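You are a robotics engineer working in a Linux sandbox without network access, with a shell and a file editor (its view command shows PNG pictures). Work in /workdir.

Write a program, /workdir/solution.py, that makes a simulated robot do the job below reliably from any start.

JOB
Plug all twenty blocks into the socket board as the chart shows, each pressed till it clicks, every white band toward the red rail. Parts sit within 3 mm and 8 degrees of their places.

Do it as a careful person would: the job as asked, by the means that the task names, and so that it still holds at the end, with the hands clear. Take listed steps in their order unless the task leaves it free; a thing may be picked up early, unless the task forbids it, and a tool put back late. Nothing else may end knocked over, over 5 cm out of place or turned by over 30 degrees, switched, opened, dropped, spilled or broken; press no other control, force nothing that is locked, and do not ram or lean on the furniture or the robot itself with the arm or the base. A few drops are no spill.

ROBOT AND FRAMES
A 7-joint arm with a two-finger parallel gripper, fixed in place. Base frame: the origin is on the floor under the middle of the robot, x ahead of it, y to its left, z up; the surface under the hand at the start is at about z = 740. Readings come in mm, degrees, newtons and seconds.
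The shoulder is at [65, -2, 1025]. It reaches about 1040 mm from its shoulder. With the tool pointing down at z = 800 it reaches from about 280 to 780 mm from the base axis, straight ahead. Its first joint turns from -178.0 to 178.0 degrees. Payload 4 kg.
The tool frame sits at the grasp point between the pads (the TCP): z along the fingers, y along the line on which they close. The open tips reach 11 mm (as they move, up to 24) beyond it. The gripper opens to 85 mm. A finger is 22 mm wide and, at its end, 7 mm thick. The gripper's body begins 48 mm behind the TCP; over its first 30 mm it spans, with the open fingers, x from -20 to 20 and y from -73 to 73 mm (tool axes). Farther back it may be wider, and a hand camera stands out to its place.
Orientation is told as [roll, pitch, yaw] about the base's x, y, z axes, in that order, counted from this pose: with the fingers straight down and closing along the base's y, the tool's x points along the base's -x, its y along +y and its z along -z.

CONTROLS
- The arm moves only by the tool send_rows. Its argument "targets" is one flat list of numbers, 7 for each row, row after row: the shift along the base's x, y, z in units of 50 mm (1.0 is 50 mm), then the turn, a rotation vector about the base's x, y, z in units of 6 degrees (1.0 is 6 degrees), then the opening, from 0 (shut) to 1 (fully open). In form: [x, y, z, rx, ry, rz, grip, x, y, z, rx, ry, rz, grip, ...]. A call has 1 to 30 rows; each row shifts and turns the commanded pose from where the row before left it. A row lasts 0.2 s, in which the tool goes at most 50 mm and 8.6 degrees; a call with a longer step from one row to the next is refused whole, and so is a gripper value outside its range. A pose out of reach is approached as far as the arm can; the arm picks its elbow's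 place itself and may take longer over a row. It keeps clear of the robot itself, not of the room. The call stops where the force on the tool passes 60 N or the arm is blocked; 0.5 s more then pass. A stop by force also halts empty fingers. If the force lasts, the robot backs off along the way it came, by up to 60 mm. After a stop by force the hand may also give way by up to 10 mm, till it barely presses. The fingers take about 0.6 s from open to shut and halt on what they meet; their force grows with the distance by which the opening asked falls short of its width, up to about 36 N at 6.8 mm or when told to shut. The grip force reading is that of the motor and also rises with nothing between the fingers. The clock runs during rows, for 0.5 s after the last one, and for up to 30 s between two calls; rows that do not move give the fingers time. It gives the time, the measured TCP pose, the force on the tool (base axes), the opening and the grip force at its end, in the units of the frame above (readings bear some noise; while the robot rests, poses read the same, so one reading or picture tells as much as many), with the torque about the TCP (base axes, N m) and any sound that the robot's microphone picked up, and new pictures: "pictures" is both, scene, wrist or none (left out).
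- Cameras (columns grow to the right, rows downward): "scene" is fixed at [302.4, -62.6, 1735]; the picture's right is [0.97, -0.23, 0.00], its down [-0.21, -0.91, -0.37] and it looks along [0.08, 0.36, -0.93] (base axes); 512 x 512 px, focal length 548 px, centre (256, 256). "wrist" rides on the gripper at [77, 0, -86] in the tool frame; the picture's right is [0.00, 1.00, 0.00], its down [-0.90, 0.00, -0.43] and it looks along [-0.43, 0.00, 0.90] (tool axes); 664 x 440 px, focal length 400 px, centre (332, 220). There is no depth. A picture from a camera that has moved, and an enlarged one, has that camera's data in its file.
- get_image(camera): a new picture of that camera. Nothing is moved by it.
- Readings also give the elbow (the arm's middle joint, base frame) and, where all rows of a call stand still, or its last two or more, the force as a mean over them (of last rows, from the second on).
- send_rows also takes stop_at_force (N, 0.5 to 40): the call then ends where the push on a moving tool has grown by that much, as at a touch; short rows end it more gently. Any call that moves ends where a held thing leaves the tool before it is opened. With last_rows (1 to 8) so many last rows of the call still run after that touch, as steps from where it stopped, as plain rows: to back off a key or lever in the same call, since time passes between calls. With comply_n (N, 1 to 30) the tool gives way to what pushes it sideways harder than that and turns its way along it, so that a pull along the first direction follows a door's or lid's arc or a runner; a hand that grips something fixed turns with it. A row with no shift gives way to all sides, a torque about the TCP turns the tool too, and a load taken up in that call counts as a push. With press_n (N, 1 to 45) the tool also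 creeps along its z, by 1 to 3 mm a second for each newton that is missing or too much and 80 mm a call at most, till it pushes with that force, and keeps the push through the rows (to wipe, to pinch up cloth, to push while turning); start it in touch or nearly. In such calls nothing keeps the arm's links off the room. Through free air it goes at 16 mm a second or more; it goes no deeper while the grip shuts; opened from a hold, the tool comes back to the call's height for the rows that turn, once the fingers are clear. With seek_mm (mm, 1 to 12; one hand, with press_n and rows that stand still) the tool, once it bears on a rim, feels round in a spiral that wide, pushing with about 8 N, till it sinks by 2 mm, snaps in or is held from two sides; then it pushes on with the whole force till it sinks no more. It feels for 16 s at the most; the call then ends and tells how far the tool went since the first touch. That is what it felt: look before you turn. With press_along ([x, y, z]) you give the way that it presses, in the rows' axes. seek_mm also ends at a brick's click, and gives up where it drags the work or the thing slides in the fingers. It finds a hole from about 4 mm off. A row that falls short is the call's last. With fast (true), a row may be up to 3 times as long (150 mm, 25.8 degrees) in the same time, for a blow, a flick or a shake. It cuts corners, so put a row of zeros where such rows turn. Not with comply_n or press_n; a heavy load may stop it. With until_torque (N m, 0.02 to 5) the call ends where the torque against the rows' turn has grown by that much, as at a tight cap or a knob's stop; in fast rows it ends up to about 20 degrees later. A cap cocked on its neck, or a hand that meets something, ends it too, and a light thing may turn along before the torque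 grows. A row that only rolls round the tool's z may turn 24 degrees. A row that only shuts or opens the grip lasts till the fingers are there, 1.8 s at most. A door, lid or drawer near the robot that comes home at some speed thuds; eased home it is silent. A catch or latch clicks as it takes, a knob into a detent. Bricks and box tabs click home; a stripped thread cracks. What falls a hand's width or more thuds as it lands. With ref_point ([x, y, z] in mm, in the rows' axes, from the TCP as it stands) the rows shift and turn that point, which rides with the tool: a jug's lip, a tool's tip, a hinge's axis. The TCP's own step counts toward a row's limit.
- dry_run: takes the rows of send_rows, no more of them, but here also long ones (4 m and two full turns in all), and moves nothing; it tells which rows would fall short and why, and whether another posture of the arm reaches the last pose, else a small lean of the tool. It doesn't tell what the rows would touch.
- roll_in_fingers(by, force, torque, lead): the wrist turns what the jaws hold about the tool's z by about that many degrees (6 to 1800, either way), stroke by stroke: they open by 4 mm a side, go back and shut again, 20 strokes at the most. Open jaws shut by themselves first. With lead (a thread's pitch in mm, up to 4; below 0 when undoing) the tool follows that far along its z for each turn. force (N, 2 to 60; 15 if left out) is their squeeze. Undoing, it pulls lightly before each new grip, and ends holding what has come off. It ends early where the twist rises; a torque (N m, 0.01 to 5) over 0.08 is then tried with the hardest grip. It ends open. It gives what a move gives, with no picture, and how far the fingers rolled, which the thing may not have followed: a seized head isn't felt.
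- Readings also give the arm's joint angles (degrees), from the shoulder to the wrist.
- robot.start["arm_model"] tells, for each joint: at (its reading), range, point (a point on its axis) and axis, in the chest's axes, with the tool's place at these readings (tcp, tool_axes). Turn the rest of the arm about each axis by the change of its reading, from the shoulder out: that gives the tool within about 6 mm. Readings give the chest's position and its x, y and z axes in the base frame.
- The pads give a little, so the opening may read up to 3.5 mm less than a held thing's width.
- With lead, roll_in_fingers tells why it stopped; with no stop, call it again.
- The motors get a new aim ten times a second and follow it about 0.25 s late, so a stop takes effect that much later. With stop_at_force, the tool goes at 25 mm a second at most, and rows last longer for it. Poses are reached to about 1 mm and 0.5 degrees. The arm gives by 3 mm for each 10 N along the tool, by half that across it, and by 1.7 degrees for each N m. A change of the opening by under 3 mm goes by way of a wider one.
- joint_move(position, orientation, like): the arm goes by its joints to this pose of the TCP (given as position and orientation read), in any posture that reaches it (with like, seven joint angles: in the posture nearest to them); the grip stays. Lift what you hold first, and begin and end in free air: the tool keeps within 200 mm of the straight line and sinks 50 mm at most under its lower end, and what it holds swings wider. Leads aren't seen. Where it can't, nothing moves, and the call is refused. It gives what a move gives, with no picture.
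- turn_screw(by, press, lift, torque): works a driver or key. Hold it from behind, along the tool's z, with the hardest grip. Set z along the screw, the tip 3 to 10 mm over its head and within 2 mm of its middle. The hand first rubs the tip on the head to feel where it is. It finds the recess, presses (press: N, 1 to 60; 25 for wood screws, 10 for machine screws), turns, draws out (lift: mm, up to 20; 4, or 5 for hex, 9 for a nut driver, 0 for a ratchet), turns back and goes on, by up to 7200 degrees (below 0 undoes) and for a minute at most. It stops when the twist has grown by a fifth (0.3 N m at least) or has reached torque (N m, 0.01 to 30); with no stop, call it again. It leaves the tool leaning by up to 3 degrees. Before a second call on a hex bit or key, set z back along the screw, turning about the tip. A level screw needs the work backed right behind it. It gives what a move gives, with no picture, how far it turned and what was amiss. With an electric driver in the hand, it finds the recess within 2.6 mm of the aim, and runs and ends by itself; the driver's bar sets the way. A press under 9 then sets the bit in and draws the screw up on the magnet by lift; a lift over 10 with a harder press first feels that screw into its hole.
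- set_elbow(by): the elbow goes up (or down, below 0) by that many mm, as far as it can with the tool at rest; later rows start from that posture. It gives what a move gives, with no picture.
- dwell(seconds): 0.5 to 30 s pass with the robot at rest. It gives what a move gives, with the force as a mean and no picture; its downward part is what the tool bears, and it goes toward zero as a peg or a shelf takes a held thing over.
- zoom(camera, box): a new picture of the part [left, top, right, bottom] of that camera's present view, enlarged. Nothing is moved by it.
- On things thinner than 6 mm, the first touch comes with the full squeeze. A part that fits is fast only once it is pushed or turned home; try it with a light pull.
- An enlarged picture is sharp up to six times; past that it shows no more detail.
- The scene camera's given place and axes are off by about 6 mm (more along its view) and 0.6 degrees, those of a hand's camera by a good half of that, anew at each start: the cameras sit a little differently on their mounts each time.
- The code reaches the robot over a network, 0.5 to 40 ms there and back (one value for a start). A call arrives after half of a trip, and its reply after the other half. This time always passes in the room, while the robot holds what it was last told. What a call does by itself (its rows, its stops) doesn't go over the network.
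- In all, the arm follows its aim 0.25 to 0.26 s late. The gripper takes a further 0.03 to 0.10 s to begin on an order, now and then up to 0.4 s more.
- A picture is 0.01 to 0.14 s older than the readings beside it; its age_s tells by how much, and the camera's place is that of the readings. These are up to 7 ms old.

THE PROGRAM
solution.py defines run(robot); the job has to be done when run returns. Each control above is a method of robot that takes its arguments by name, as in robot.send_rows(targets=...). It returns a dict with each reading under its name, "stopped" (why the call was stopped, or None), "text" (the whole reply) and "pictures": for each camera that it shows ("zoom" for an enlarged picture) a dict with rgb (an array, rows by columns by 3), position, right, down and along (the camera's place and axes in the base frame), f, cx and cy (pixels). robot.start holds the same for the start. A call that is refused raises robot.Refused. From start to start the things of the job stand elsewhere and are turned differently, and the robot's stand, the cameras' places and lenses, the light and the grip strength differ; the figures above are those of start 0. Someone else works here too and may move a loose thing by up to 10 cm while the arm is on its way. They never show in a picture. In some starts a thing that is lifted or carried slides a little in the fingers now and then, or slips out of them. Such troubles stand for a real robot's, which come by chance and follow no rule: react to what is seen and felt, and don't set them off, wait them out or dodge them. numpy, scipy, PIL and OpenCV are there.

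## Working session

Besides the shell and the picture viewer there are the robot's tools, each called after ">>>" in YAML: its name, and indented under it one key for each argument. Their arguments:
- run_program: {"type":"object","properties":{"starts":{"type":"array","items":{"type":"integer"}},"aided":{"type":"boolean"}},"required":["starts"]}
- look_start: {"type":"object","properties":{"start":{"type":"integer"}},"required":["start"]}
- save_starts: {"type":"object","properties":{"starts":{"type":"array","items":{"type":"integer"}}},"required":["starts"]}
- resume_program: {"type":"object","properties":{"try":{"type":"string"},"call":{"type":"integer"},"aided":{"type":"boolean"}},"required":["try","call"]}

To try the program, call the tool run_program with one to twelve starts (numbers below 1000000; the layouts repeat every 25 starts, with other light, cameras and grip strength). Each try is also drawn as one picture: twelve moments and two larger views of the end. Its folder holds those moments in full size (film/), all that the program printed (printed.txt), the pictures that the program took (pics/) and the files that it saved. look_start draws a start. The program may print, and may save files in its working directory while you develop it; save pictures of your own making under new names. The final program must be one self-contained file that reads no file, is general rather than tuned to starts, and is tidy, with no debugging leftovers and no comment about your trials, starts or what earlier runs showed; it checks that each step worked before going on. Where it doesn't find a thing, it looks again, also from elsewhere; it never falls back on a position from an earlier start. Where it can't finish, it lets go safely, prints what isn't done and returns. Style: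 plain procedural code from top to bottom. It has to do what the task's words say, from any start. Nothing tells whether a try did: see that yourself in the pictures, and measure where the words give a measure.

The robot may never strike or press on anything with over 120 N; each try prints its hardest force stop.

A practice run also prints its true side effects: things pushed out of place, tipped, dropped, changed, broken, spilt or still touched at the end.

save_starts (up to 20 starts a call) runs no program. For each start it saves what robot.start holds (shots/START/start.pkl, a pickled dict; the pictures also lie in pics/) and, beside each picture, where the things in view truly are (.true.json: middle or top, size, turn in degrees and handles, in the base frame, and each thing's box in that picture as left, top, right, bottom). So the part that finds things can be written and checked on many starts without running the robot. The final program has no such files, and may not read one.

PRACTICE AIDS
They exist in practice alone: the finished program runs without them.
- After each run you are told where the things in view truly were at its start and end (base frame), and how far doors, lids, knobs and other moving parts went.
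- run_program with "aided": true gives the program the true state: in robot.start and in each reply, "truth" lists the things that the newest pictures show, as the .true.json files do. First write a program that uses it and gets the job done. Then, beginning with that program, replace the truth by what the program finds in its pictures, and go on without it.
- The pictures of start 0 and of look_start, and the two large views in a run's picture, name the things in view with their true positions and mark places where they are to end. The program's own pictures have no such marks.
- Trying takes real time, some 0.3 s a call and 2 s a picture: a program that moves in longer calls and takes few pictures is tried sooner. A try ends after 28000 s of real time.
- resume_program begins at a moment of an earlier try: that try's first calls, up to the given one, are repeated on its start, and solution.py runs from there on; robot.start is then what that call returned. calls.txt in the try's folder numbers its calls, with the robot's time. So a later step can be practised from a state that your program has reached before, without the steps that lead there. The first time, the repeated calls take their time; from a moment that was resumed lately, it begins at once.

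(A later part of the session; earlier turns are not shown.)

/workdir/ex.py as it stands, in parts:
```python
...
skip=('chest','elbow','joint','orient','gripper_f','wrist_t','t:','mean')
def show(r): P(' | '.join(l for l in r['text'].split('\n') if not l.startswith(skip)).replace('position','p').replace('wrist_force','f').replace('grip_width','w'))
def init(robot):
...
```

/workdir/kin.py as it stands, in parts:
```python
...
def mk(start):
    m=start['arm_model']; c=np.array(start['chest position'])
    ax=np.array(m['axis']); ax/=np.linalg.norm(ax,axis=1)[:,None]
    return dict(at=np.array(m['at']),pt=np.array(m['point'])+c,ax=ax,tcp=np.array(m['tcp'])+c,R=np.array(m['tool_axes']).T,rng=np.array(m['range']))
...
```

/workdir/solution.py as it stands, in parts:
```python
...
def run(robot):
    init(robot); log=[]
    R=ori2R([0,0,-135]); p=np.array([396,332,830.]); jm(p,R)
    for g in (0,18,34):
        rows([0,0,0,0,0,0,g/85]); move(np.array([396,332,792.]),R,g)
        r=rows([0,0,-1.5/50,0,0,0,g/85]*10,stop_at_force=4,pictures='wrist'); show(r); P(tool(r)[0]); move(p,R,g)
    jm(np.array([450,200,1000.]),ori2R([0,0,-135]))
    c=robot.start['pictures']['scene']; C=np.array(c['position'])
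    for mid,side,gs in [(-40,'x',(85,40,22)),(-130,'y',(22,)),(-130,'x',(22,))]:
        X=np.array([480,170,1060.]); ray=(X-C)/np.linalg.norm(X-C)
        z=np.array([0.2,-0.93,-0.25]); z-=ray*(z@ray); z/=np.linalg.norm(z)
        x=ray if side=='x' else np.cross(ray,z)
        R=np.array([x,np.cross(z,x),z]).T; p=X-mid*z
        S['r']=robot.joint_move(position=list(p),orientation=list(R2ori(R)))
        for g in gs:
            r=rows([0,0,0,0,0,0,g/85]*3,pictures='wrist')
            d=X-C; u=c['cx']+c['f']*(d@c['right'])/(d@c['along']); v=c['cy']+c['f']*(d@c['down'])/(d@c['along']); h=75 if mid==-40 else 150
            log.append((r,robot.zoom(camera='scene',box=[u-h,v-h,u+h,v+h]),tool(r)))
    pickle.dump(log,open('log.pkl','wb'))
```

View /workdir/v/a.png

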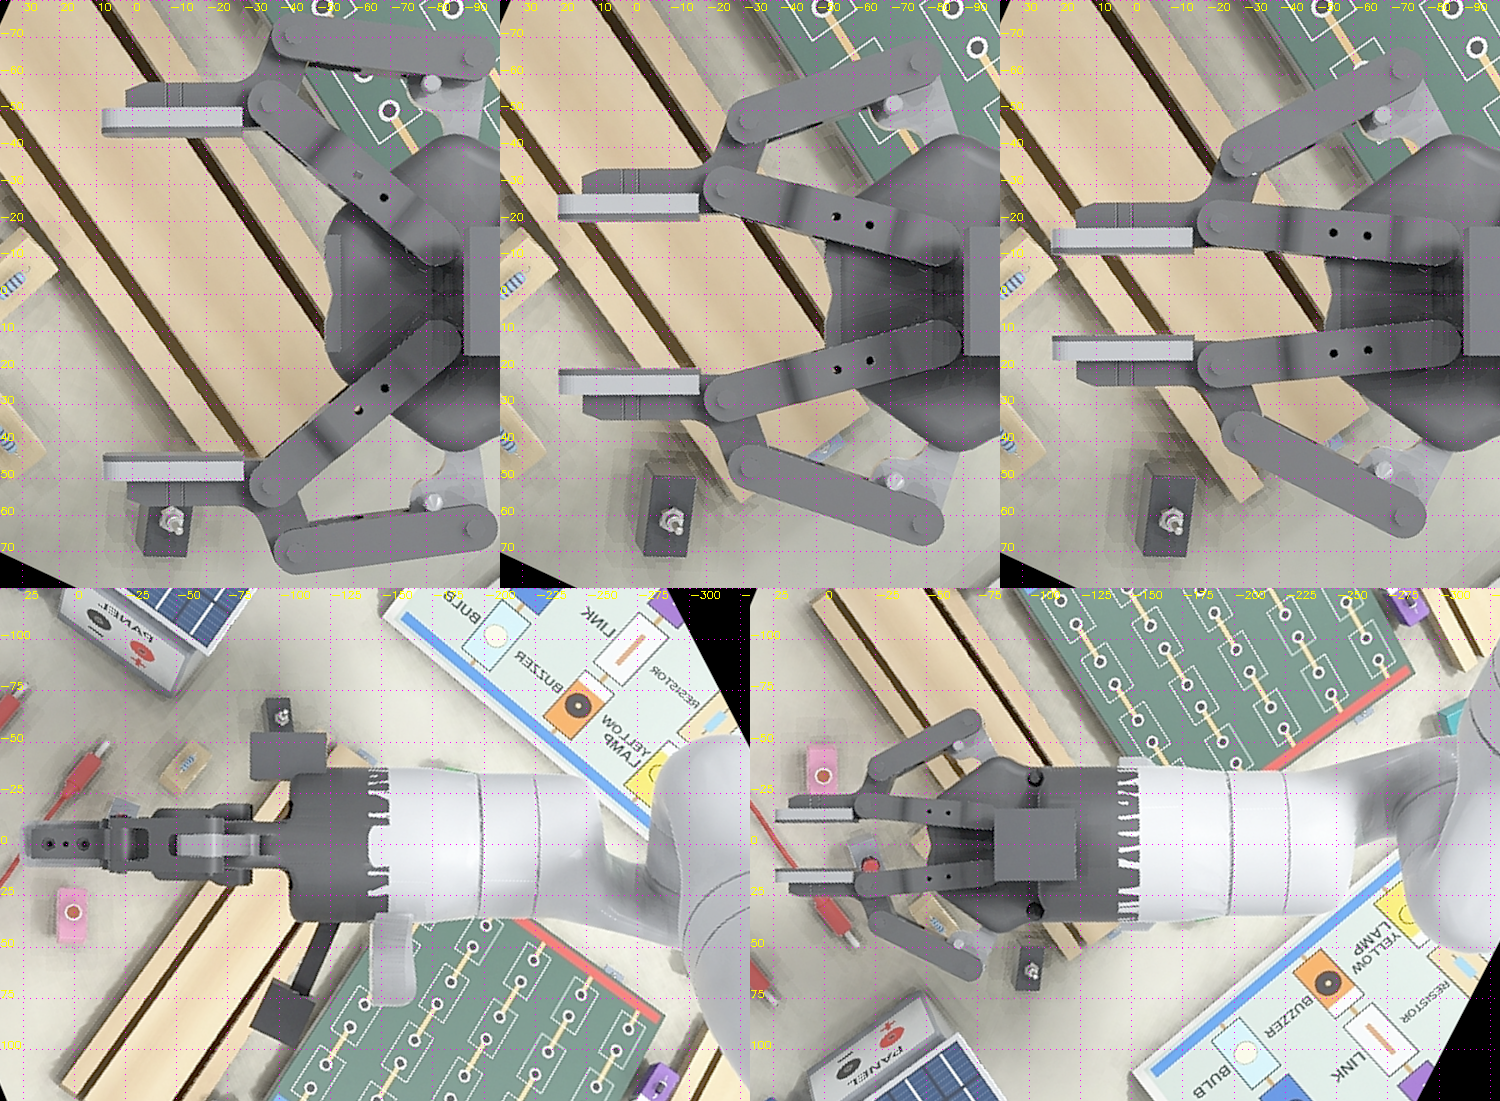

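```bash
mkdir -p /workdir/src; cd /workdir; df -h . | tail -1; cat > src/p1_base.py <<'E'
"""Plug twenty blocks into the socket board as the chart shows.

Lengths are in mm and angles in degrees.  A pose is a 4 x 4 matrix.  Once the
board is found, all poses are in the bench frame: its origin is on the table
under the board's middle, y points at the red rail and z points up.  A block's
own frame is in the middle of its body: y points at the band, the pins along -z.
"""
import itertools

import cv2
import numpy as np
from scipy.optimize import least_squares
from scipy.spatial.transform import Rotation

cv2.setNumThreads(1)

TOOL_DOWN = np.diag([-1.0, 1.0, -1.0])
CAMERA_PLACE = np.array([77.0, 0.0, -86.2])
CAMERA_PITCH = 25.5
FULLY_OPEN = 85.0
TRAVEL_HEIGHT = 70.0


# ---------------------------------------------------------------- geometry

def turn(vectors):
    """Rotation matrices for rotation vectors."""
    return Rotation.from_rotvec(np.array(vectors, float), degrees=True).as_matrix()


def turn_about(axis, angles):
    """Rotation matrices about the x (0), y (1) or z (2) axis."""
    return turn(np.multiply.outer(angles, np.eye(3)[axis]))


def turn_between(first, second):
    """The rotation vector that turns the first pose's axes into the second's."""
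    change = second[..., :3, :3] @ np.swapaxes(first[..., :3, :3], -1, -2)
    return Rotation.from_matrix(change).as_rotvec(degrees=True)


def length(vectors):
    return np.sqrt(np.sum(np.square(vectors), axis=-1))


def unit(vectors):
    return vectors / np.maximum(length(vectors), 1e-9)[..., None]


def pose(axes=np.eye(3), origin=(0, 0, 0)):
    shape = np.broadcast_shapes(np.shape(axes)[:-2], np.shape(origin)[:-1])
    result = np.zeros(shape + (4, 4))
    result[..., :3, :3], result[..., :3, 3], result[..., 3, 3] = axes, origin, 1
    return result


def inverse(poses):
    return np.linalg.inv(poses)


def shifted(poses, by):
    return pose(poses[..., :3, :3], poses[..., :3, 3] + by)


def raised(poses, by):
    return shifted(poses, np.multiply.outer(by, (0, 0, 1)))


def placed(poses, points):
    """Points (n, 3) of a body, as they lie at each of its poses."""
    return points @ np.swapaxes(poses[..., :3, :3], -1, -2) + poses[..., None, :3, 3]


def grid(*values):
    """All combinations of the values, one per row."""
    return np.stack(np.meshgrid(*values, indexing="ij"), -1).reshape(-1, len(values))


def line_between(first, second, count):
    part = np.linspace(0, 1, count + 1)[:, None]
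    axes = turn(part * turn_between(first, second)) @ first[:3, :3]
    return pose(axes, (1 - part) * first[:3, 3] + part * second[:3, 3])


def boxes(limits, frame=np.eye(4), margin=0.0):
    """Boxes (poses, half sizes) from rows of x0, x1, y0, y1, z0, z1 in a frame."""
    limits = np.array(limits, float).reshape(-1, 3, 2)
    return frame @ pose(origin=limits.mean(2)), np.ptp(limits, axis=2) / 2 + margin


def joined(*groups):
    return tuple(np.concatenate(part) for part in zip(*groups))


def point_gaps(points, solids):
    """Distance of each point (..., 3) from each box; below zero inside."""
    frames, halves = solids
    axes = frames[:, :3, :3]
    local = points @ axes.transpose(1, 0, 2).reshape(3, -1)
    local = local.reshape(points.shape[:-1] + (-1, 3)) - np.einsum("ki,kij->kj", frames[:, :3, 3], axes)
    beyond = np.abs(local) - halves
    return length(np.maximum(beyond, 0)) + np.minimum(beyond.max(-1), 0)


def box_gaps(first, first_half, second, second_half):
    """The widest gap along a separating axis, for pairs of boxes."""
    axes = np.swapaxes(first[:, :3, :3], 1, 2)
    mix = axes @ second[:, :3, :3]
    offset = np.einsum("nij,nj->ni", axes, second[:, :3, 3] - first[:, :3, 3])
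    size = np.abs(mix)
    own = np.abs(offset) - first_half - np.einsum("nij,nj->ni", size, second_half)
    other = np.abs(np.einsum("ni,nij->nj", offset, mix)) - second_half - np.einsum("ni,nij->nj", first_half, size)
    a, b = [1, 2, 0], [2, 0, 1]
    crossed = (np.abs(offset[:, b, None] * mix[:, a] - offset[:, a, None] * mix[:, b])
               - first_half[:, a, None] * size[:, b] - first_half[:, b, None] * size[:, a]
               - second_half[:, None, a] * size[:, :, b] - second_half[:, None, b] * size[:, :, a])
    sines = np.sqrt(np.maximum(1 - mix ** 2, 0))
    crossed = np.where(sines > 0.05, crossed / np.maximum(sines, 0.05), -np.inf)
    return np.maximum(np.maximum(own, other).max(1), crossed.max((1, 2)))


def clearance(poses, body, solids, enough=12.0):
    """The least gap between a body of boxes, at each pose, and the solids."""
    poses = poses.reshape(-1, 4, 4)
    gaps = np.full(len(poses), enough)
    for frame, half in zip(*body):
        frames = poses @ frame
        near, solid = np.nonzero(point_gaps(frames[:, :3, 3], solids) < length(half) + enough)
        if len(near):
            halves = np.broadcast_to(half, (len(near), 3))
            np.minimum.at(gaps, near, box_gaps(frames[near], halves, solids[0][solid], solids[1][solid]))
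    return gaps


# ---------------------------------------------------------------- the arm

def tip_reach(opening):
    """How far the finger tips reach beyond the TCP at an opening."""
    return np.sqrt(57.5 ** 2 - (opening / 2 - 5.5) ** 2) - 33.1


def hand_boxes(opening, closing_to=None):
    """Fingers, gripper, camera and wrist in the tool frame, with the room the fingers sweep."""
    narrow = opening if closing_to is None else closing_to
    tip, inner, outer = tip_reach(narrow), narrow / 2, opening / 2
    finger = [(11, inner, outer + 7.5, tip - 38, tip), (8, inner + 7, outer + 13.5, tip - 40, tip - 6.5),
              (15, inner, outer + 32, tip - 58, tip - 39), (19, 5, min(outer + 43, 75), tip - 74, tip - 55)]
    limits = [(-x, x, *sorted((side * y0, side * y1)), z0, z1) for x, y0, y1, z0, z1 in finger for side in (1, -1)]
    limits += [(-20, 20, -75, 75, -102, -48), (-39, 39, -42, 42, -270, -98), (-56, -30, -18, 18, -122, -81),
               (40, 100, -24, 24, -125, -78), (35, 82, -48, 48, -166, -138), (-55, 55, -55, 55, -365, -270)]
    return boxes(limits)


def arm_measures(start):
    model = start["arm_model"]
    points, side = np.array(model["point"]), np.array(model["axis"][1])
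    spans = np.diff([points[1], points[3], points[5], model["tcp"]], axis=0)
    upper, fore, hand = length(spans - np.outer(spans @ side, side))
    return {"shoulder": np.array(start["chest position"]) + (*points[0, :2], points[1, 2]),
            "upper": upper, "fore": fore, "hand": hand, "side": (points[5] - points[0]) @ side,
            "range": np.array(model["range"])}


def forearm_axes(joints):
    return (turn_about(2, joints[:, 0]) @ turn_about(1, joints[:, 1])
            @ turn_about(2, -joints[:, 2]) @ turn_about(1, joints[:, 3]))


def tool_at(job, joints):
    """Tool poses for rows of joint angles."""
    arm = job["arm"]
    upper = turn_about(2, joints[:, 0]) @ turn_about(1, joints[:, 1])
    fore = forearm_axes(joints)
    axes = fore @ turn_about(2, -joints[:, 4]) @ turn_about(1, joints[:, 5]) @ turn_about(2, 180 - joints[:, 6])
    origin = (arm["shoulder"] + upper @ (0, arm["side"], arm["upper"])
              + fore[:, :, 2] * arm["fore"] + axes[:, :, 2] * arm["hand"])
    return inverse(job["bench"]) @ pose(axes, origin)


def postures(job, tools, swing=0.0):
    """Both elbow-up joint solutions (2, n, 7) for tool poses, and their room to the joints' ends."""
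    arm = job["arm"]
    tools = job["bench"] @ tools.reshape(-1, 4, 4)
    wrist = tools[:, :3, 3] - arm["hand"] * tools[:, :3, 2] - arm["shoulder"]
    span = np.sum(wrist ** 2, 1) - arm["side"] ** 2 - arm["upper"] ** 2 - arm["fore"] ** 2
    bend = np.arccos(np.clip(span / (2 * arm["upper"] * arm["fore"]), -1, 1))
    out, up = arm["fore"] * np.sin(bend), arm["upper"] + arm["fore"] * np.cos(bend)
    radius = length(wrist[:, :2])
    aside = np.arcsin(np.clip((arm["side"] - out * np.sin(np.radians(swing))) / radius, -1, 1))
    heading = np.arctan2(wrist[:, 1], wrist[:, 0]) - aside
    lean = np.arctan2(radius * np.cos(aside), wrist[:, 2]) - np.arctan2(out * np.cos(np.radians(swing)), up)
    first = np.degrees(np.stack([heading, lean, np.full(len(bend), np.radians(swing)), bend], 1))
    rest = np.swapaxes(forearm_axes(first), 1, 2) @ tools[:, :3, :3]
    last = np.degrees(np.stack([-np.arctan2(rest[:, 1, 2], rest[:, 0, 2]), np.arccos(np.clip(rest[:, 2, 2], -1, 1)),
                                np.pi - np.arctan2(rest[:, 2, 1], -rest[:, 2, 0])], 1))
    joints = np.stack([np.hstack([first, last]), np.hstack([first, last * (1, -1, 1) + (180, 0, 180)])])
    joints = (joints + 180) % 360 - 180
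    room = np.minimum(joints - arm["range"][:, 0] - (0, 0, 0, 8, 0, 0, 0), arm["range"][:, 1] - joints).min(2)
    return joints, np.where((radius > 150) & (length(tools[:, :2, 3]) > 230), room, -90)


def joint_room(job, tools):
    """How far each tool pose is from the arm's limits; below zero it is out of reach."""
    joints, room = postures(job, tools)
    return np.where(np.abs(joints[..., 4]) < 125, room, np.minimum(room, 4)).max(0)


def best_posture(job, tool, near):
    """The joint angles for a tool pose that suit the arm and are close to the given ones."""
    best, least = None, np.inf
    for swing in (0.0, 25.0, -25.0):
        for joints, room in zip(*postures(job, tool, swing)):
            cost = (0.25 * np.abs(joints[0] - near).max() + 2 * abs(swing) + 8 * max(14 - room[0], 0)
                    + max(abs(joints[0, 4]) - 90, 0))
            if room[0] > 1 and cost < least:
                best, least = joints[0], cost
    return best


# ---------------------------------------------------------------- readings and pictures

def take_reading(job, reply):
    """Keep what a reply tells about the hand, and return its picture as a view."""
    to_bench = inverse(job["bench"])
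    if "position" in reply:
        axes = Rotation.from_euler("xyz", reply["orientation"], degrees=True).as_matrix() @ TOOL_DOWN
        job["read"] = pose(axes, reply["position"])
        job["joints"] = np.array(reply["joint angles"])
        job["force"] = to_bench[:3, :3] @ reply["wrist_force"]
        job["width"], job["stopped"] = reply["grip_width"], reply["stopped"]
        job["heard"] += " ".join(line for line in reply["text"].splitlines() if line.startswith("heard"))
        job["tool"] = to_bench @ shifted(job["read"], job["read_error"])
    picture = reply["pictures"].get("wrist") or reply["pictures"].get("zoom")
    if picture is None:
        return None
    mount = pose(turn_about(2, 90) @ turn_about(0, -CAMERA_PITCH), CAMERA_PLACE)
    view = new_view(picture)
    tool = view["given"] @ inverse(mount)
    job["read_error"] = tool[:3, 3] - job["read"][:3, 3]
    job["tool"] = to_bench @ tool
    return aligned(job, view)


def new_view(picture):
    axes = Rotation.from_matrix(np.array([picture["right"], picture["down"], picture["along"]]).T).as_matrix()
    given = pose(axes, picture["position"])
    return {"rgb": picture["rgb"], "given": given, "camera": given, "f": picture["f"],
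            "centre": np.array([picture["cx"], picture["cy"]]) - 0.5}


def aligned(job, view):
    """Put a wrist view into the bench frame, corrected for how the camera sits on its mount."""
    view["camera"] = inverse(job["bench"]) @ view["given"] @ job["mount_error"]
    view["tool"], view["opening"] = job["tool"], job["width"]
    return view


def project(view, points):
    local = (points - view["camera"][:3, 3]) @ view["camera"][:3, :3]
    return local[..., :2] * (view["f"] / np.maximum(local[..., 2:], 1.0)) + view["centre"]


def rays(view, pixels):
    local = np.concatenate([(pixels - view["centre"]) / view["f"], np.ones(pixels.shape[:-1] + (1,))], -1)
    return unit(local @ view["camera"][:3, :3].T)


def sample(image, pixels):
    """The image at pixel places (..., 2); zero outside of it."""
    flat = pixels.reshape(-1, 2).astype(np.float32)
    padded = np.resize(flat, (len(flat) // 1024 + 1, 1024, 2)) if len(flat) > 30000 else flat[None]
    values = cv2.remap(image, padded, None, cv2.INTER_LINEAR).reshape((-1,) + image.shape[2:])
    return values[:len(flat)].reshape(pixels.shape[:-1] + image.shape[2:])


def top_view(view, image, xs, ys, height, frame=np.eye(4)):
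    """The image redrawn on a plane of a frame: rows along y, columns along x."""
    points = placed(frame, grid(ys, xs, [height])[:, [1, 0, 2]])
    return sample(image, project(view, points).reshape(len(ys), len(xs), 2))


# ---------------------------------------------------------------- moving

def send(job, rows, **options):
    """Send rows of (shift, turn) in the bench frame at the present opening."""
    rows = np.array(rows, float).reshape(-1, 2, 3) @ job["bench"][:3, :3].T / [[50.0], [6.0]]
    rows = np.c_[rows.reshape(-1, 6), np.full(len(rows), job["opening"] / FULLY_OPEN)]
    return take_reading(job, job["robot"].send_rows(targets=rows.ravel().tolist(), **options))


def rows_to(job, goal, step=45.0):
    shift, spin = goal[:3, 3] - job["tool"][:3, 3], turn_between(job["tool"], goal)
    count = int(np.clip(np.ceil(max(length(shift) / step, length(spin) / 8)), 1, 28))
    return [np.r_[shift, spin] / count] * count


def go_straight(job, goal, step=45.0, picture=False, **options):
    """Move along a straight line; with picture, come to rest and return a view."""
    rows = rows_to(job, goal, step)
    if picture:
        return send(job, rows + [np.zeros(6)], pictures="wrist", **options)
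    return send(job, rows, **options)


def set_opening(job, opening):
    job["opening"] = float(np.clip(opening, 0, FULLY_OPEN))
    send(job, [np.zeros(6)])


def look(job):
    return take_reading(job, job["robot"].get_image(camera="wrist"))


def miss(job, goal):
    """How far the tool is from a pose, a degree counting as a millimetre."""
    return max(length(goal[:3, 3] - job["tool"][:3, 3]), length(turn_between(job["tool"], goal)))


def plan_leg(job, start, joints, goal):
    """A leg as (poses on the way, joint angles at its end, whether it is straight), or None."""
    end = best_posture(job, goal, joints)
    if end is None:
        return None
    angle = length(turn_between(start, goal))
    count = int(max(length(goal[:3, 3] - start[:3, 3]) / 15, angle / 5)) + 1
    if angle < 65 and np.abs(end - joints)[[4, 6]].max() < 75 and abs(end[2] - joints[2]) < 30:
        poses = line_between(start, goal, count)
        if joint_room(job, poses).min() > 0:
            return poses, end, True
    part = np.linspace(0, 1, max(count, int(np.abs(end - joints).max() / 5)) + 1)[:, None]
    return tool_at(job, (1 - part) * joints + part * end), end, False


def home_pose(job):
    """High over the near half of the board, the camera looking down."""
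    return job["home"]


def plan_route(job, goal):
    """Legs to a pose that keep the hand and its load above the blocks and off the tall things."""
    body = joined(hand_boxes(max(job["width"], job["opening"])), *job["load"])
    solids = joined(boxes([(-2000, 2000, -2000, 2000, -50, TRAVEL_HEIGHT - 10)]), *job["tall"].values())
    start = job["tool"]
    least = min(clearance(np.array([start, goal]), body, solids).min() - 3, 7)
    backed = [shifted(end, -90 * end[:3, 2]) for end in (start, goal)]
    routes = [[], [raised(start, 50)], [raised(goal, 50)], [raised(start, 60), raised(goal, 60)],
              [backed[0]], [backed[1]], backed, [raised(start, 140), raised(goal, 140)], [job["home"]],
              [backed[0], job["home"]], [job["home"], backed[1]], [backed[0], job["home"], backed[1]],
              [raised(start, 120), job["home"], raised(goal, 120)]]
    for stops in routes:
        legs, here, joints = [], start, job["joints"]
        for stop in stops + [goal]:
            leg = plan_leg(job, here, joints, stop)
            if leg is None or clearance(leg[0], body, solids).min() < least:
                break
            legs.append((stop, leg[1], leg[2]))
            here, joints = stop, leg[1]
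        else:
            yield legs


def go_by_joints(job, goal, joints):
    target = job["bench"] @ goal
    angles = Rotation.from_matrix(target[:3, :3] @ TOOL_DOWN).as_euler("xyz", degrees=True)
    try:
        take_reading(job, job["robot"].joint_move(position=target[:3, 3].tolist(), orientation=angles.tolist(),
                                                  like=joints.tolist()))
    except job["robot"].Refused:
        pass


def load_lost(job):
    return bool(job["load"]) and job["width"] < 12


def travel(job, goal):
    """Go to a pose in free air; tell whether the tool got there."""
    for attempt in range(3):
        legs = next(itertools.islice(plan_route(job, goal), attempt, None), None)
        for stop, joints, straight in legs or []:
            if straight:
                go_straight(job, stop)
            if miss(job, stop) > 6 and not load_lost(job):
                go_by_joints(job, stop, joints)
            if miss(job, stop) > 6 or load_lost(job):
                break
        if legs is None or load_lost(job) or miss(job, goal) <= 6:
            break
    return miss(job, goal) <= 6 and not load_lost(job)
E
python3 - <<'E'
import re
s=open('/workdir/src/p1_base.py').read()
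s=re.sub(r'def home_pose\(job\):.*?return job\["home"\]\n\n\n','',s,flags=re.S)
open('/workdir/src/p1_base.py','w').write(s)
E
cat > src/p2_bench.py <<'E'


# ---------------------------------------------------------------- the board and the camera's mount

BOARD_TOP = 20.0
CELLS = grid(np.arange(-2, 3) * 42.0, np.arange(1.5, -2, -1) * 50.0, [BOARD_TOP])
SOCKETS = (CELLS[:, None] + [(0, 9.5, 0), (0, -9.5, 0)]).reshape(-1, 3)


def rough_board(view, height):
    """The best match (score, pose) for a green board with a red and a blue rail."""
    step = 7.0
    xs, ys = np.arange(0, 950, step), np.arange(-900, 900, step)
    red, green, blue = np.moveaxis(np.log(view["rgb"] + np.float32(8)), 2, 0)
    shares = np.clip([(red - np.maximum(green, blue) - 0.25) / 0.4,
                      (blue - np.maximum(red + 0.2, green) - 0.1) / 0.25,
                      np.min([(green - red - 0.05) / 0.15, (0.9 - green + red) / 0.2, (green - blue + 0.1) / 0.1], 0)], 0, 1)
    blur = 0.45 * step * view["f"] / (view["camera"][2, 3] - height)
    maps = [top_view(view, cv2.GaussianBlur(share, (0, 0), blur), xs, ys, height) for share in shares]
    size = (len(ys), len(xs))
    spectra = [np.fft.rfft2(image) for image in maps]
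    across, along = np.meshgrid(np.fft.fftfreq(size[1], 1 / size[1]) * step, np.fft.fftfreq(size[0], 1 / size[0]) * step)
    best = (0.0, None)
    for yaw in range(-180, 180, 5):
        x, y = np.moveaxis(np.dstack([across, along]) @ turn_about(2, yaw)[:2, :2], 2, 0)
        parts = (np.abs(x) < 100) & np.array([np.abs(y - 104) < 6, np.abs(y + 104) < 6, np.abs(y) < 96])
        fills = [np.fft.irfft2(spectrum * np.conj(np.fft.rfft2(part / part.sum())), size)
                 for spectrum, part in zip(spectra, parts)]
        score = np.cbrt(np.prod(np.maximum(fills, 0), 0)) * np.clip(1.3 - 2 * np.abs(fills[0] - fills[1]), 0.3, 1)
        row, column = np.unravel_index(score.argmax(), size)
        if score[row, column] > best[0]:
            best = (score[row, column], pose(turn_about(2, yaw), (xs[column], ys[row], height - BOARD_TOP)))
    return best


def ring_map(view, reach):
    """How much each place of the board's plane looks like a socket's ring, at 0.5 mm a pixel."""
    places = np.arange(-reach, reach + 0.1, 0.5)
    image = top_view(view, view["rgb"][..., 2].astype(np.float32), places, places, BOARD_TOP)
    radius = length(grid(np.arange(-10, 11), np.arange(-10, 11)) * 0.5).reshape(21, 21)
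    ring = np.clip(np.minimum(radius - 2.5, 4.4 - radius) + 0.5, 0, 1).astype(np.float32)
    match = np.pad(cv2.matchTemplate(image, ring, cv2.TM_CCOEFF_NORMED), 10)
    return match * (cv2.blur(image ** 2, (21, 21)) - cv2.blur(image, (21, 21)) ** 2 > 60)


def centre_on_sockets(job, view):
    """Shift and turn the bench frame till the socket grid lies on the rings of a view."""
    reach = 170
    match = cv2.dilate(ring_map(view, reach), np.ones((7, 7), np.uint8))
    moves = grid(np.arange(-45, 46, 2), np.arange(-45, 46, 2), np.arange(-8, 8.1, 1))
    tries = pose(turn_about(2, moves[:, 2]), moves * (1, 1, 0))
    scores = sum(sample(match, (placed(tries, part)[..., :2] + reach) * 2).sum(1) for part in np.split(SOCKETS, 5))
    job["bench"] = job["bench"] @ tries[scores.argmax()]
    view["camera"] = inverse(tries[scores.argmax()]) @ view["camera"]
    return scores.max() / len(SOCKETS)


def socket_pixels(view, slack):
    """Which sockets a view shows, and at which pixels."""
    reach = 120
    match, half = ring_map(view, reach), int(2 * slack)
    found, points = [], []
    for index, socket in enumerate(SOCKETS):
        corner = np.round((socket[:2] + reach) * 2).astype(int) - half
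        window = match[corner[1]:corner[1] + 2 * half + 1, corner[0]:corner[0] + 2 * half + 1]
        row, column = np.unravel_index(window.argmax(), window.shape)
        if window[row, column] > 0.6 and 0 < min(row, column) and max(row, column) < 2 * half:
            lines = np.array([window[row, column - 1:column + 2], window[row - 1:row + 2, column]])
            peak = (lines[:, 0] - lines[:, 2]) / (2 * (lines[:, 0] - 2 * lines[:, 1] + lines[:, 2]) - 1e-9)
            found.append(index)
            points.append((*((corner + (column, row) + peak) / 2 - reach), BOARD_TOP))
    return found, project(view, np.reshape(points, (-1, 3)))


def calibrate(job, views, slack):
    """Fit the bench frame and the camera's mount to the sockets in the views; tell the error in pixels."""
    seen = [(view, *socket_pixels(view, slack)) for view in views]
    seen = [entry for entry in seen if len(entry[1]) >= 8]
    if not seen:
        return np.inf
    start = np.r_[job["mount_error"][:3, 3], turn_between(np.eye(4), job["mount_error"]), 0, 0, 0, 0]

    def frames(values):
        return pose(turn(values[3:6]), values[:3]), job["bench"] @ pose(turn_about(2, values[9]), values[6:9])

    def errors(values):
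        mount, bench = frames(values)
        misses = [project(dict(view, camera=inverse(bench) @ view["given"] @ mount), SOCKETS[found]) - pixels
                  for view, found, pixels in seen]
        return np.r_[np.concatenate(misses).ravel(), values[:3] / 12, values[3:6] / 1.2]

    fit = least_squares(errors, start, loss="soft_l1", f_scale=0.4)
    job["mount_error"], bench = frames(fit.x)
    change, job["bench"] = inverse(bench) @ job["bench"], bench
    job["tool"] = change @ job["tool"]
    for view in views:
        view["camera"], view["tool"] = inverse(bench) @ view["given"] @ job["mount_error"], change @ view["tool"]
    return np.median(np.abs(fit.fun))


def camera_over(x, y, height, yaw=180.0, pitch=CAMERA_PITCH):
    """The tool pose that holds the camera at a place; at the full pitch it looks straight down."""
    axes = turn_about(2, yaw) @ TOOL_DOWN @ turn_about(1, pitch)
    return pose(axes, np.array([x, y, height]) - axes @ CAMERA_PLACE)


def picture_from(job, tools):
    """A view from the first of the tool poses that can be reached."""
    for tool in tools:
        if travel(job, tool):
            return send(job, [np.zeros(6)], pictures="wrist")
    return None


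def find_board(job):
    """Find the board, look at it from several sides, and return those views once the fit is good."""
    robot, table = job["robot"], 740.0
    for bearing in (None, 0, 70, -35, 35):
        job["bench"], job["mount_error"], job["tall"] = pose(origin=(0, 0, table)), np.eye(4), {}
        job["home"] = camera_over(470, 0, 420)
        wrist = look(job)
        if bearing is not None:
            wrist = picture_from(job, [pose(turn_about(2, bearing)) @ job["home"]]) or wrist
        scene = new_view(robot.get_image(camera="scene")["pictures"]["scene"])
        scene["camera"] = inverse(job["bench"]) @ scene["given"]
        score, board = max((rough_board(view, BOARD_TOP) for view in (scene, wrist)), key=lambda match: match[0])
        if score < 0.25:
            continue
        job["bench"], job["tool"] = job["bench"] @ board, inverse(board) @ job["tool"]
        job["home"] = camera_over(0, 0, 370)
        job["tall"] = {"beyond": boxes([(-400, 900, 230, 700, 0, 280)])}
        views = [picture_from(job, [job["home"]])]
        if views[0] is None:
            continue
        before = job["bench"]
        if centre_on_sockets(job, views[0]) < 0.45:
            continue
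        job["tool"] = views[0]["tool"] = inverse(job["bench"]) @ before @ job["tool"]
        calibrate(job, views, 4)
        for x, y, height, yaw, pitch in ((-70, 10, 230, 110, 8), (-40, 0, 240, 110, 32),
                                         (40, 0, 240, 250, 32), (70, 10, 230, 250, 8)):
            view = picture_from(job, [camera_over(x, y, height + more, yaw, pitch) for more in (0, 50)])
            if view is not None:
                views.append(view)
                calibrate(job, views, 9)
        if len(views) >= 4 and calibrate(job, views, 3) < 0.5:
            return views
    return None


def new_job(robot):
    job = {"robot": robot, "arm": arm_measures(robot.start), "bench": np.eye(4), "mount_error": np.eye(4),
           "read_error": np.zeros(3), "heard": "", "opening": FULLY_OPEN, "load": [], "tall": {}}
    take_reading(job, robot.start)
    return job
E
cat > src/collect.py <<'E'


import pickle, time, sys
def pack(v):
    d={k:v[k] for k in ('given','camera','f','centre','tool','opening')}; d['png']=cv2.imencode('.png',v['rgb'])[1]; return d
def run(robot):
    F=open('log.txt','w'); t0=time.time(); truth={}
    orig=take_reading
    def tr(job,reply):
        for t in reply.get('truth') or []:
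            if 'centre' in t: truth[(t['name'],tuple(t['centre']))]=t
        return orig(job,reply)
    globals()['take_reading']=tr
    oj=go_by_joints
    def gj(job,goal,q):
        oj(job,goal,q); print('  joints',q.round(),job['joints'],round(miss(job,goal),1),file=F,flush=True)
    globals()['go_by_joints']=gj
    job=new_job(robot)
    views=find_board(job)
    def rep(): print('cal',job['bench'][:3,3].round(2),turn_between(np.eye(4),job['bench']).round(2),job['mount_error'][:3,3].round(2),turn_between(np.eye(4),job['mount_error']).round(2),round(time.time()-t0),round(time.process_time()),file=F,flush=True)
    rep()
    job['tall']={'c':boxes([(-230,230,190,260,0,60),(-230,230,240,330,0,160),(-230,230,290,500,0,280),(305,900,85,260,0,120),(370,900,280,500,0,300)])}
    for row,y in enumerate((-170,-20,130)):
        for x in (-270,-90,90,290)[::1 if row%2==0 else -1]:
            v=picture_from(job,[camera_over(x,y+dy,330,180,p) for dy in (0,-40,-80) for p in (25,12,0,35)])
            print(x,y,v is not None and v['camera'][:3,3].round(),job['joints'],file=F,flush=True)
            if v is not None: views.append(v)
    for x,y in ((340,260),(230,230),(-290,250)):
        v=picture_from(job,[camera_over(x,y+dy,370,180,p) for dy in (0,-40,-80,-120) for p in (25,35,45)])
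        print(x,y,v is not None and v['camera'][:3,3].round(),job['joints'],file=F,flush=True)
        if v is not None: views.append(v)
    print(calibrate(job,views,3),file=F); rep()
    out={'survey':[pack(v) for v in views],'close':[],'bench':job['bench'],'mount':job['mount_error'],'arm':job['arm']}
    todo=[t for t in truth.values() if 'block' in t['name']]
    todo.sort(key=lambda t:np.arctan2(*placed(inverse(job['bench']),np.array([t['centre']]))[0,:2]))
    for t in todo:
        X=placed(inverse(job['bench']),np.array([t['centre']]))[0]; vs=[]
        if t['tilt']<3 and t['foot_top_z'][0]==740 and np.random.rand()<0.6 and t['name'].split()[0] not in ('bulb','capacitor','light'): continue
        for side in (-1,1,0):
            c=[]
            for h in (190,230,280):
              for yaw,p in ((180,12),(180,25),(180,38),(100,12),(260,12)):
                T=camera_over(0,0,0,yaw,p)@pose(turn_about(0,10*side)); cam=T@pose(turn_about(2,90)@turn_about(0,-CAMERA_PITCH),CAMERA_PLACE)
                d=cam[:3,:3]@unit(np.array([-0.33*side,-0.25 if side else 0.25,1]))
                T=shifted(T,X-d*h-cam[:3,3])
                if clearance(T,hand_boxes(85),joined(boxes([(-2000,2000,-2000,2000,-50,60)]),*job['tall'].values()))[0]>5 and joint_room(job,T)[0]>5: c.append(T)
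            v=picture_from(job,c[:2])
            if v is not None: vs.append(pack(v))
        print(t['name'],len(vs),file=F,flush=True)
        out['close'].append((t,vs))
    out['truth']=list(truth.values()); rep()
    pickle.dump(out,open('data.pkl','wb'))
E
cat src/p1_base.py src/p2_bench.py src/collect.py > solution.py; cat > t1.py <<'E'
import pickle,time
from solution import *
st=pickle.load(open('shots/0/start.pkl','rb'))
class R: start=st
job=new_job(R); print(job['arm'])
print(tool_at(job,job['joints'][None]).round(2),job['tool'].round(2),best_posture(job,job['tool'],job['joints']),job['joints'])
for s in (0,11,20,22,37,6,12):
    st=pickle.load(open(f'shots/{s}/start.pkl','rb'))
    for c in ('scene','wrist'):
        t0=time.time(); b=rough_board(new_view(st['pictures'][c]),760); print(s,c,round(b[0],2),b[1][:2,3],turn_between(np.eye(4),b[1])[2].round(),round(time.time()-t0,1))
E
python3 t1.py
```

```text
/dev/vda        252G  1.7G   80G   3% /
{'shoulder': array([ 5.9900e+01, -1.0000e-01,  1.0248e+03]), 'upper': np.float64(420.74505952383913), 'fore': np.float64(314.4240530436291), 'hand': np.float64(309.5001751504541), 'side': np.float64(-1.55964999999999), 'range': array([[-175.,  175.],
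       [-126.,  126.],
       [-175.,  175.],
       [   2.,  145.],
       [-175.,  175.],
       [-117.,  117.],
       [-175.,  175.]])}
[[[-1.00000e+00 -0.00000e+00 -0.00000e+00  2.41650e+02]
  [-0.00000e+00  1.00000e+00  0.00000e+00  4.17560e+02]
  [ 0.00000e+00  0.00000e+00 -1.00000e+00  1.06341e+03]
  [ 0.00000e+00  0.00000e+00  0.00000e+00  1.00000e+00]]] [[-1.00000e+00 -0.00000e+00 -0.00000e+00  2.38940e+02]
 [-0.00000e+00  1.00000e+00  0.00000e+00  4.18440e+02]
 [ 0.00000e+00  0.00000e+00 -1.00000e+00  1.06395e+03]
 [ 0.00000e+00  0.00000e+00  0.00000e+00  1.00000e+00]] [ 6.69888851e+01  2.00063103e+01  0.00000000e+00  7.85366891e+01
 -7.03892681e-02  8.13938522e+01  1.13028813e+02] [ 67.   20.1   0.5  78.5  -0.2  81.4 113.5]
0 scene 0.63 [392. 339.] -45.0 0.4
0 wrist 0.63 [399. 332.] -45.0 0.4
11 scene 0.19 [392. 332.] -50.0 0.5
11 wrist 0.57 [462. 262.] -45.0 0.5
20 scene 0.32 [532. 269.] -40.0 0.5
20 wrist 0.57 [504. 297.] -45.0 0.8
22 scene 0.7 [469. 367.] -90.0 0.9
22 wrist 0.07 [728. 206.] 175.0 0.6
37 scene 0.49 [469. 297.] -45.0 0.9
37 wrist 0.51 [504. 297.] -45.0 0.6
6 scene 0.63 [462. 332.] -45.0 0.4
6 wrist 0.58 [462. 339.] -45.0 0.5
12 scene 0.6 [511. 290.] -45.0 0.6
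12 wrist 0.44 [511. 297.] -45.0 0.5
```

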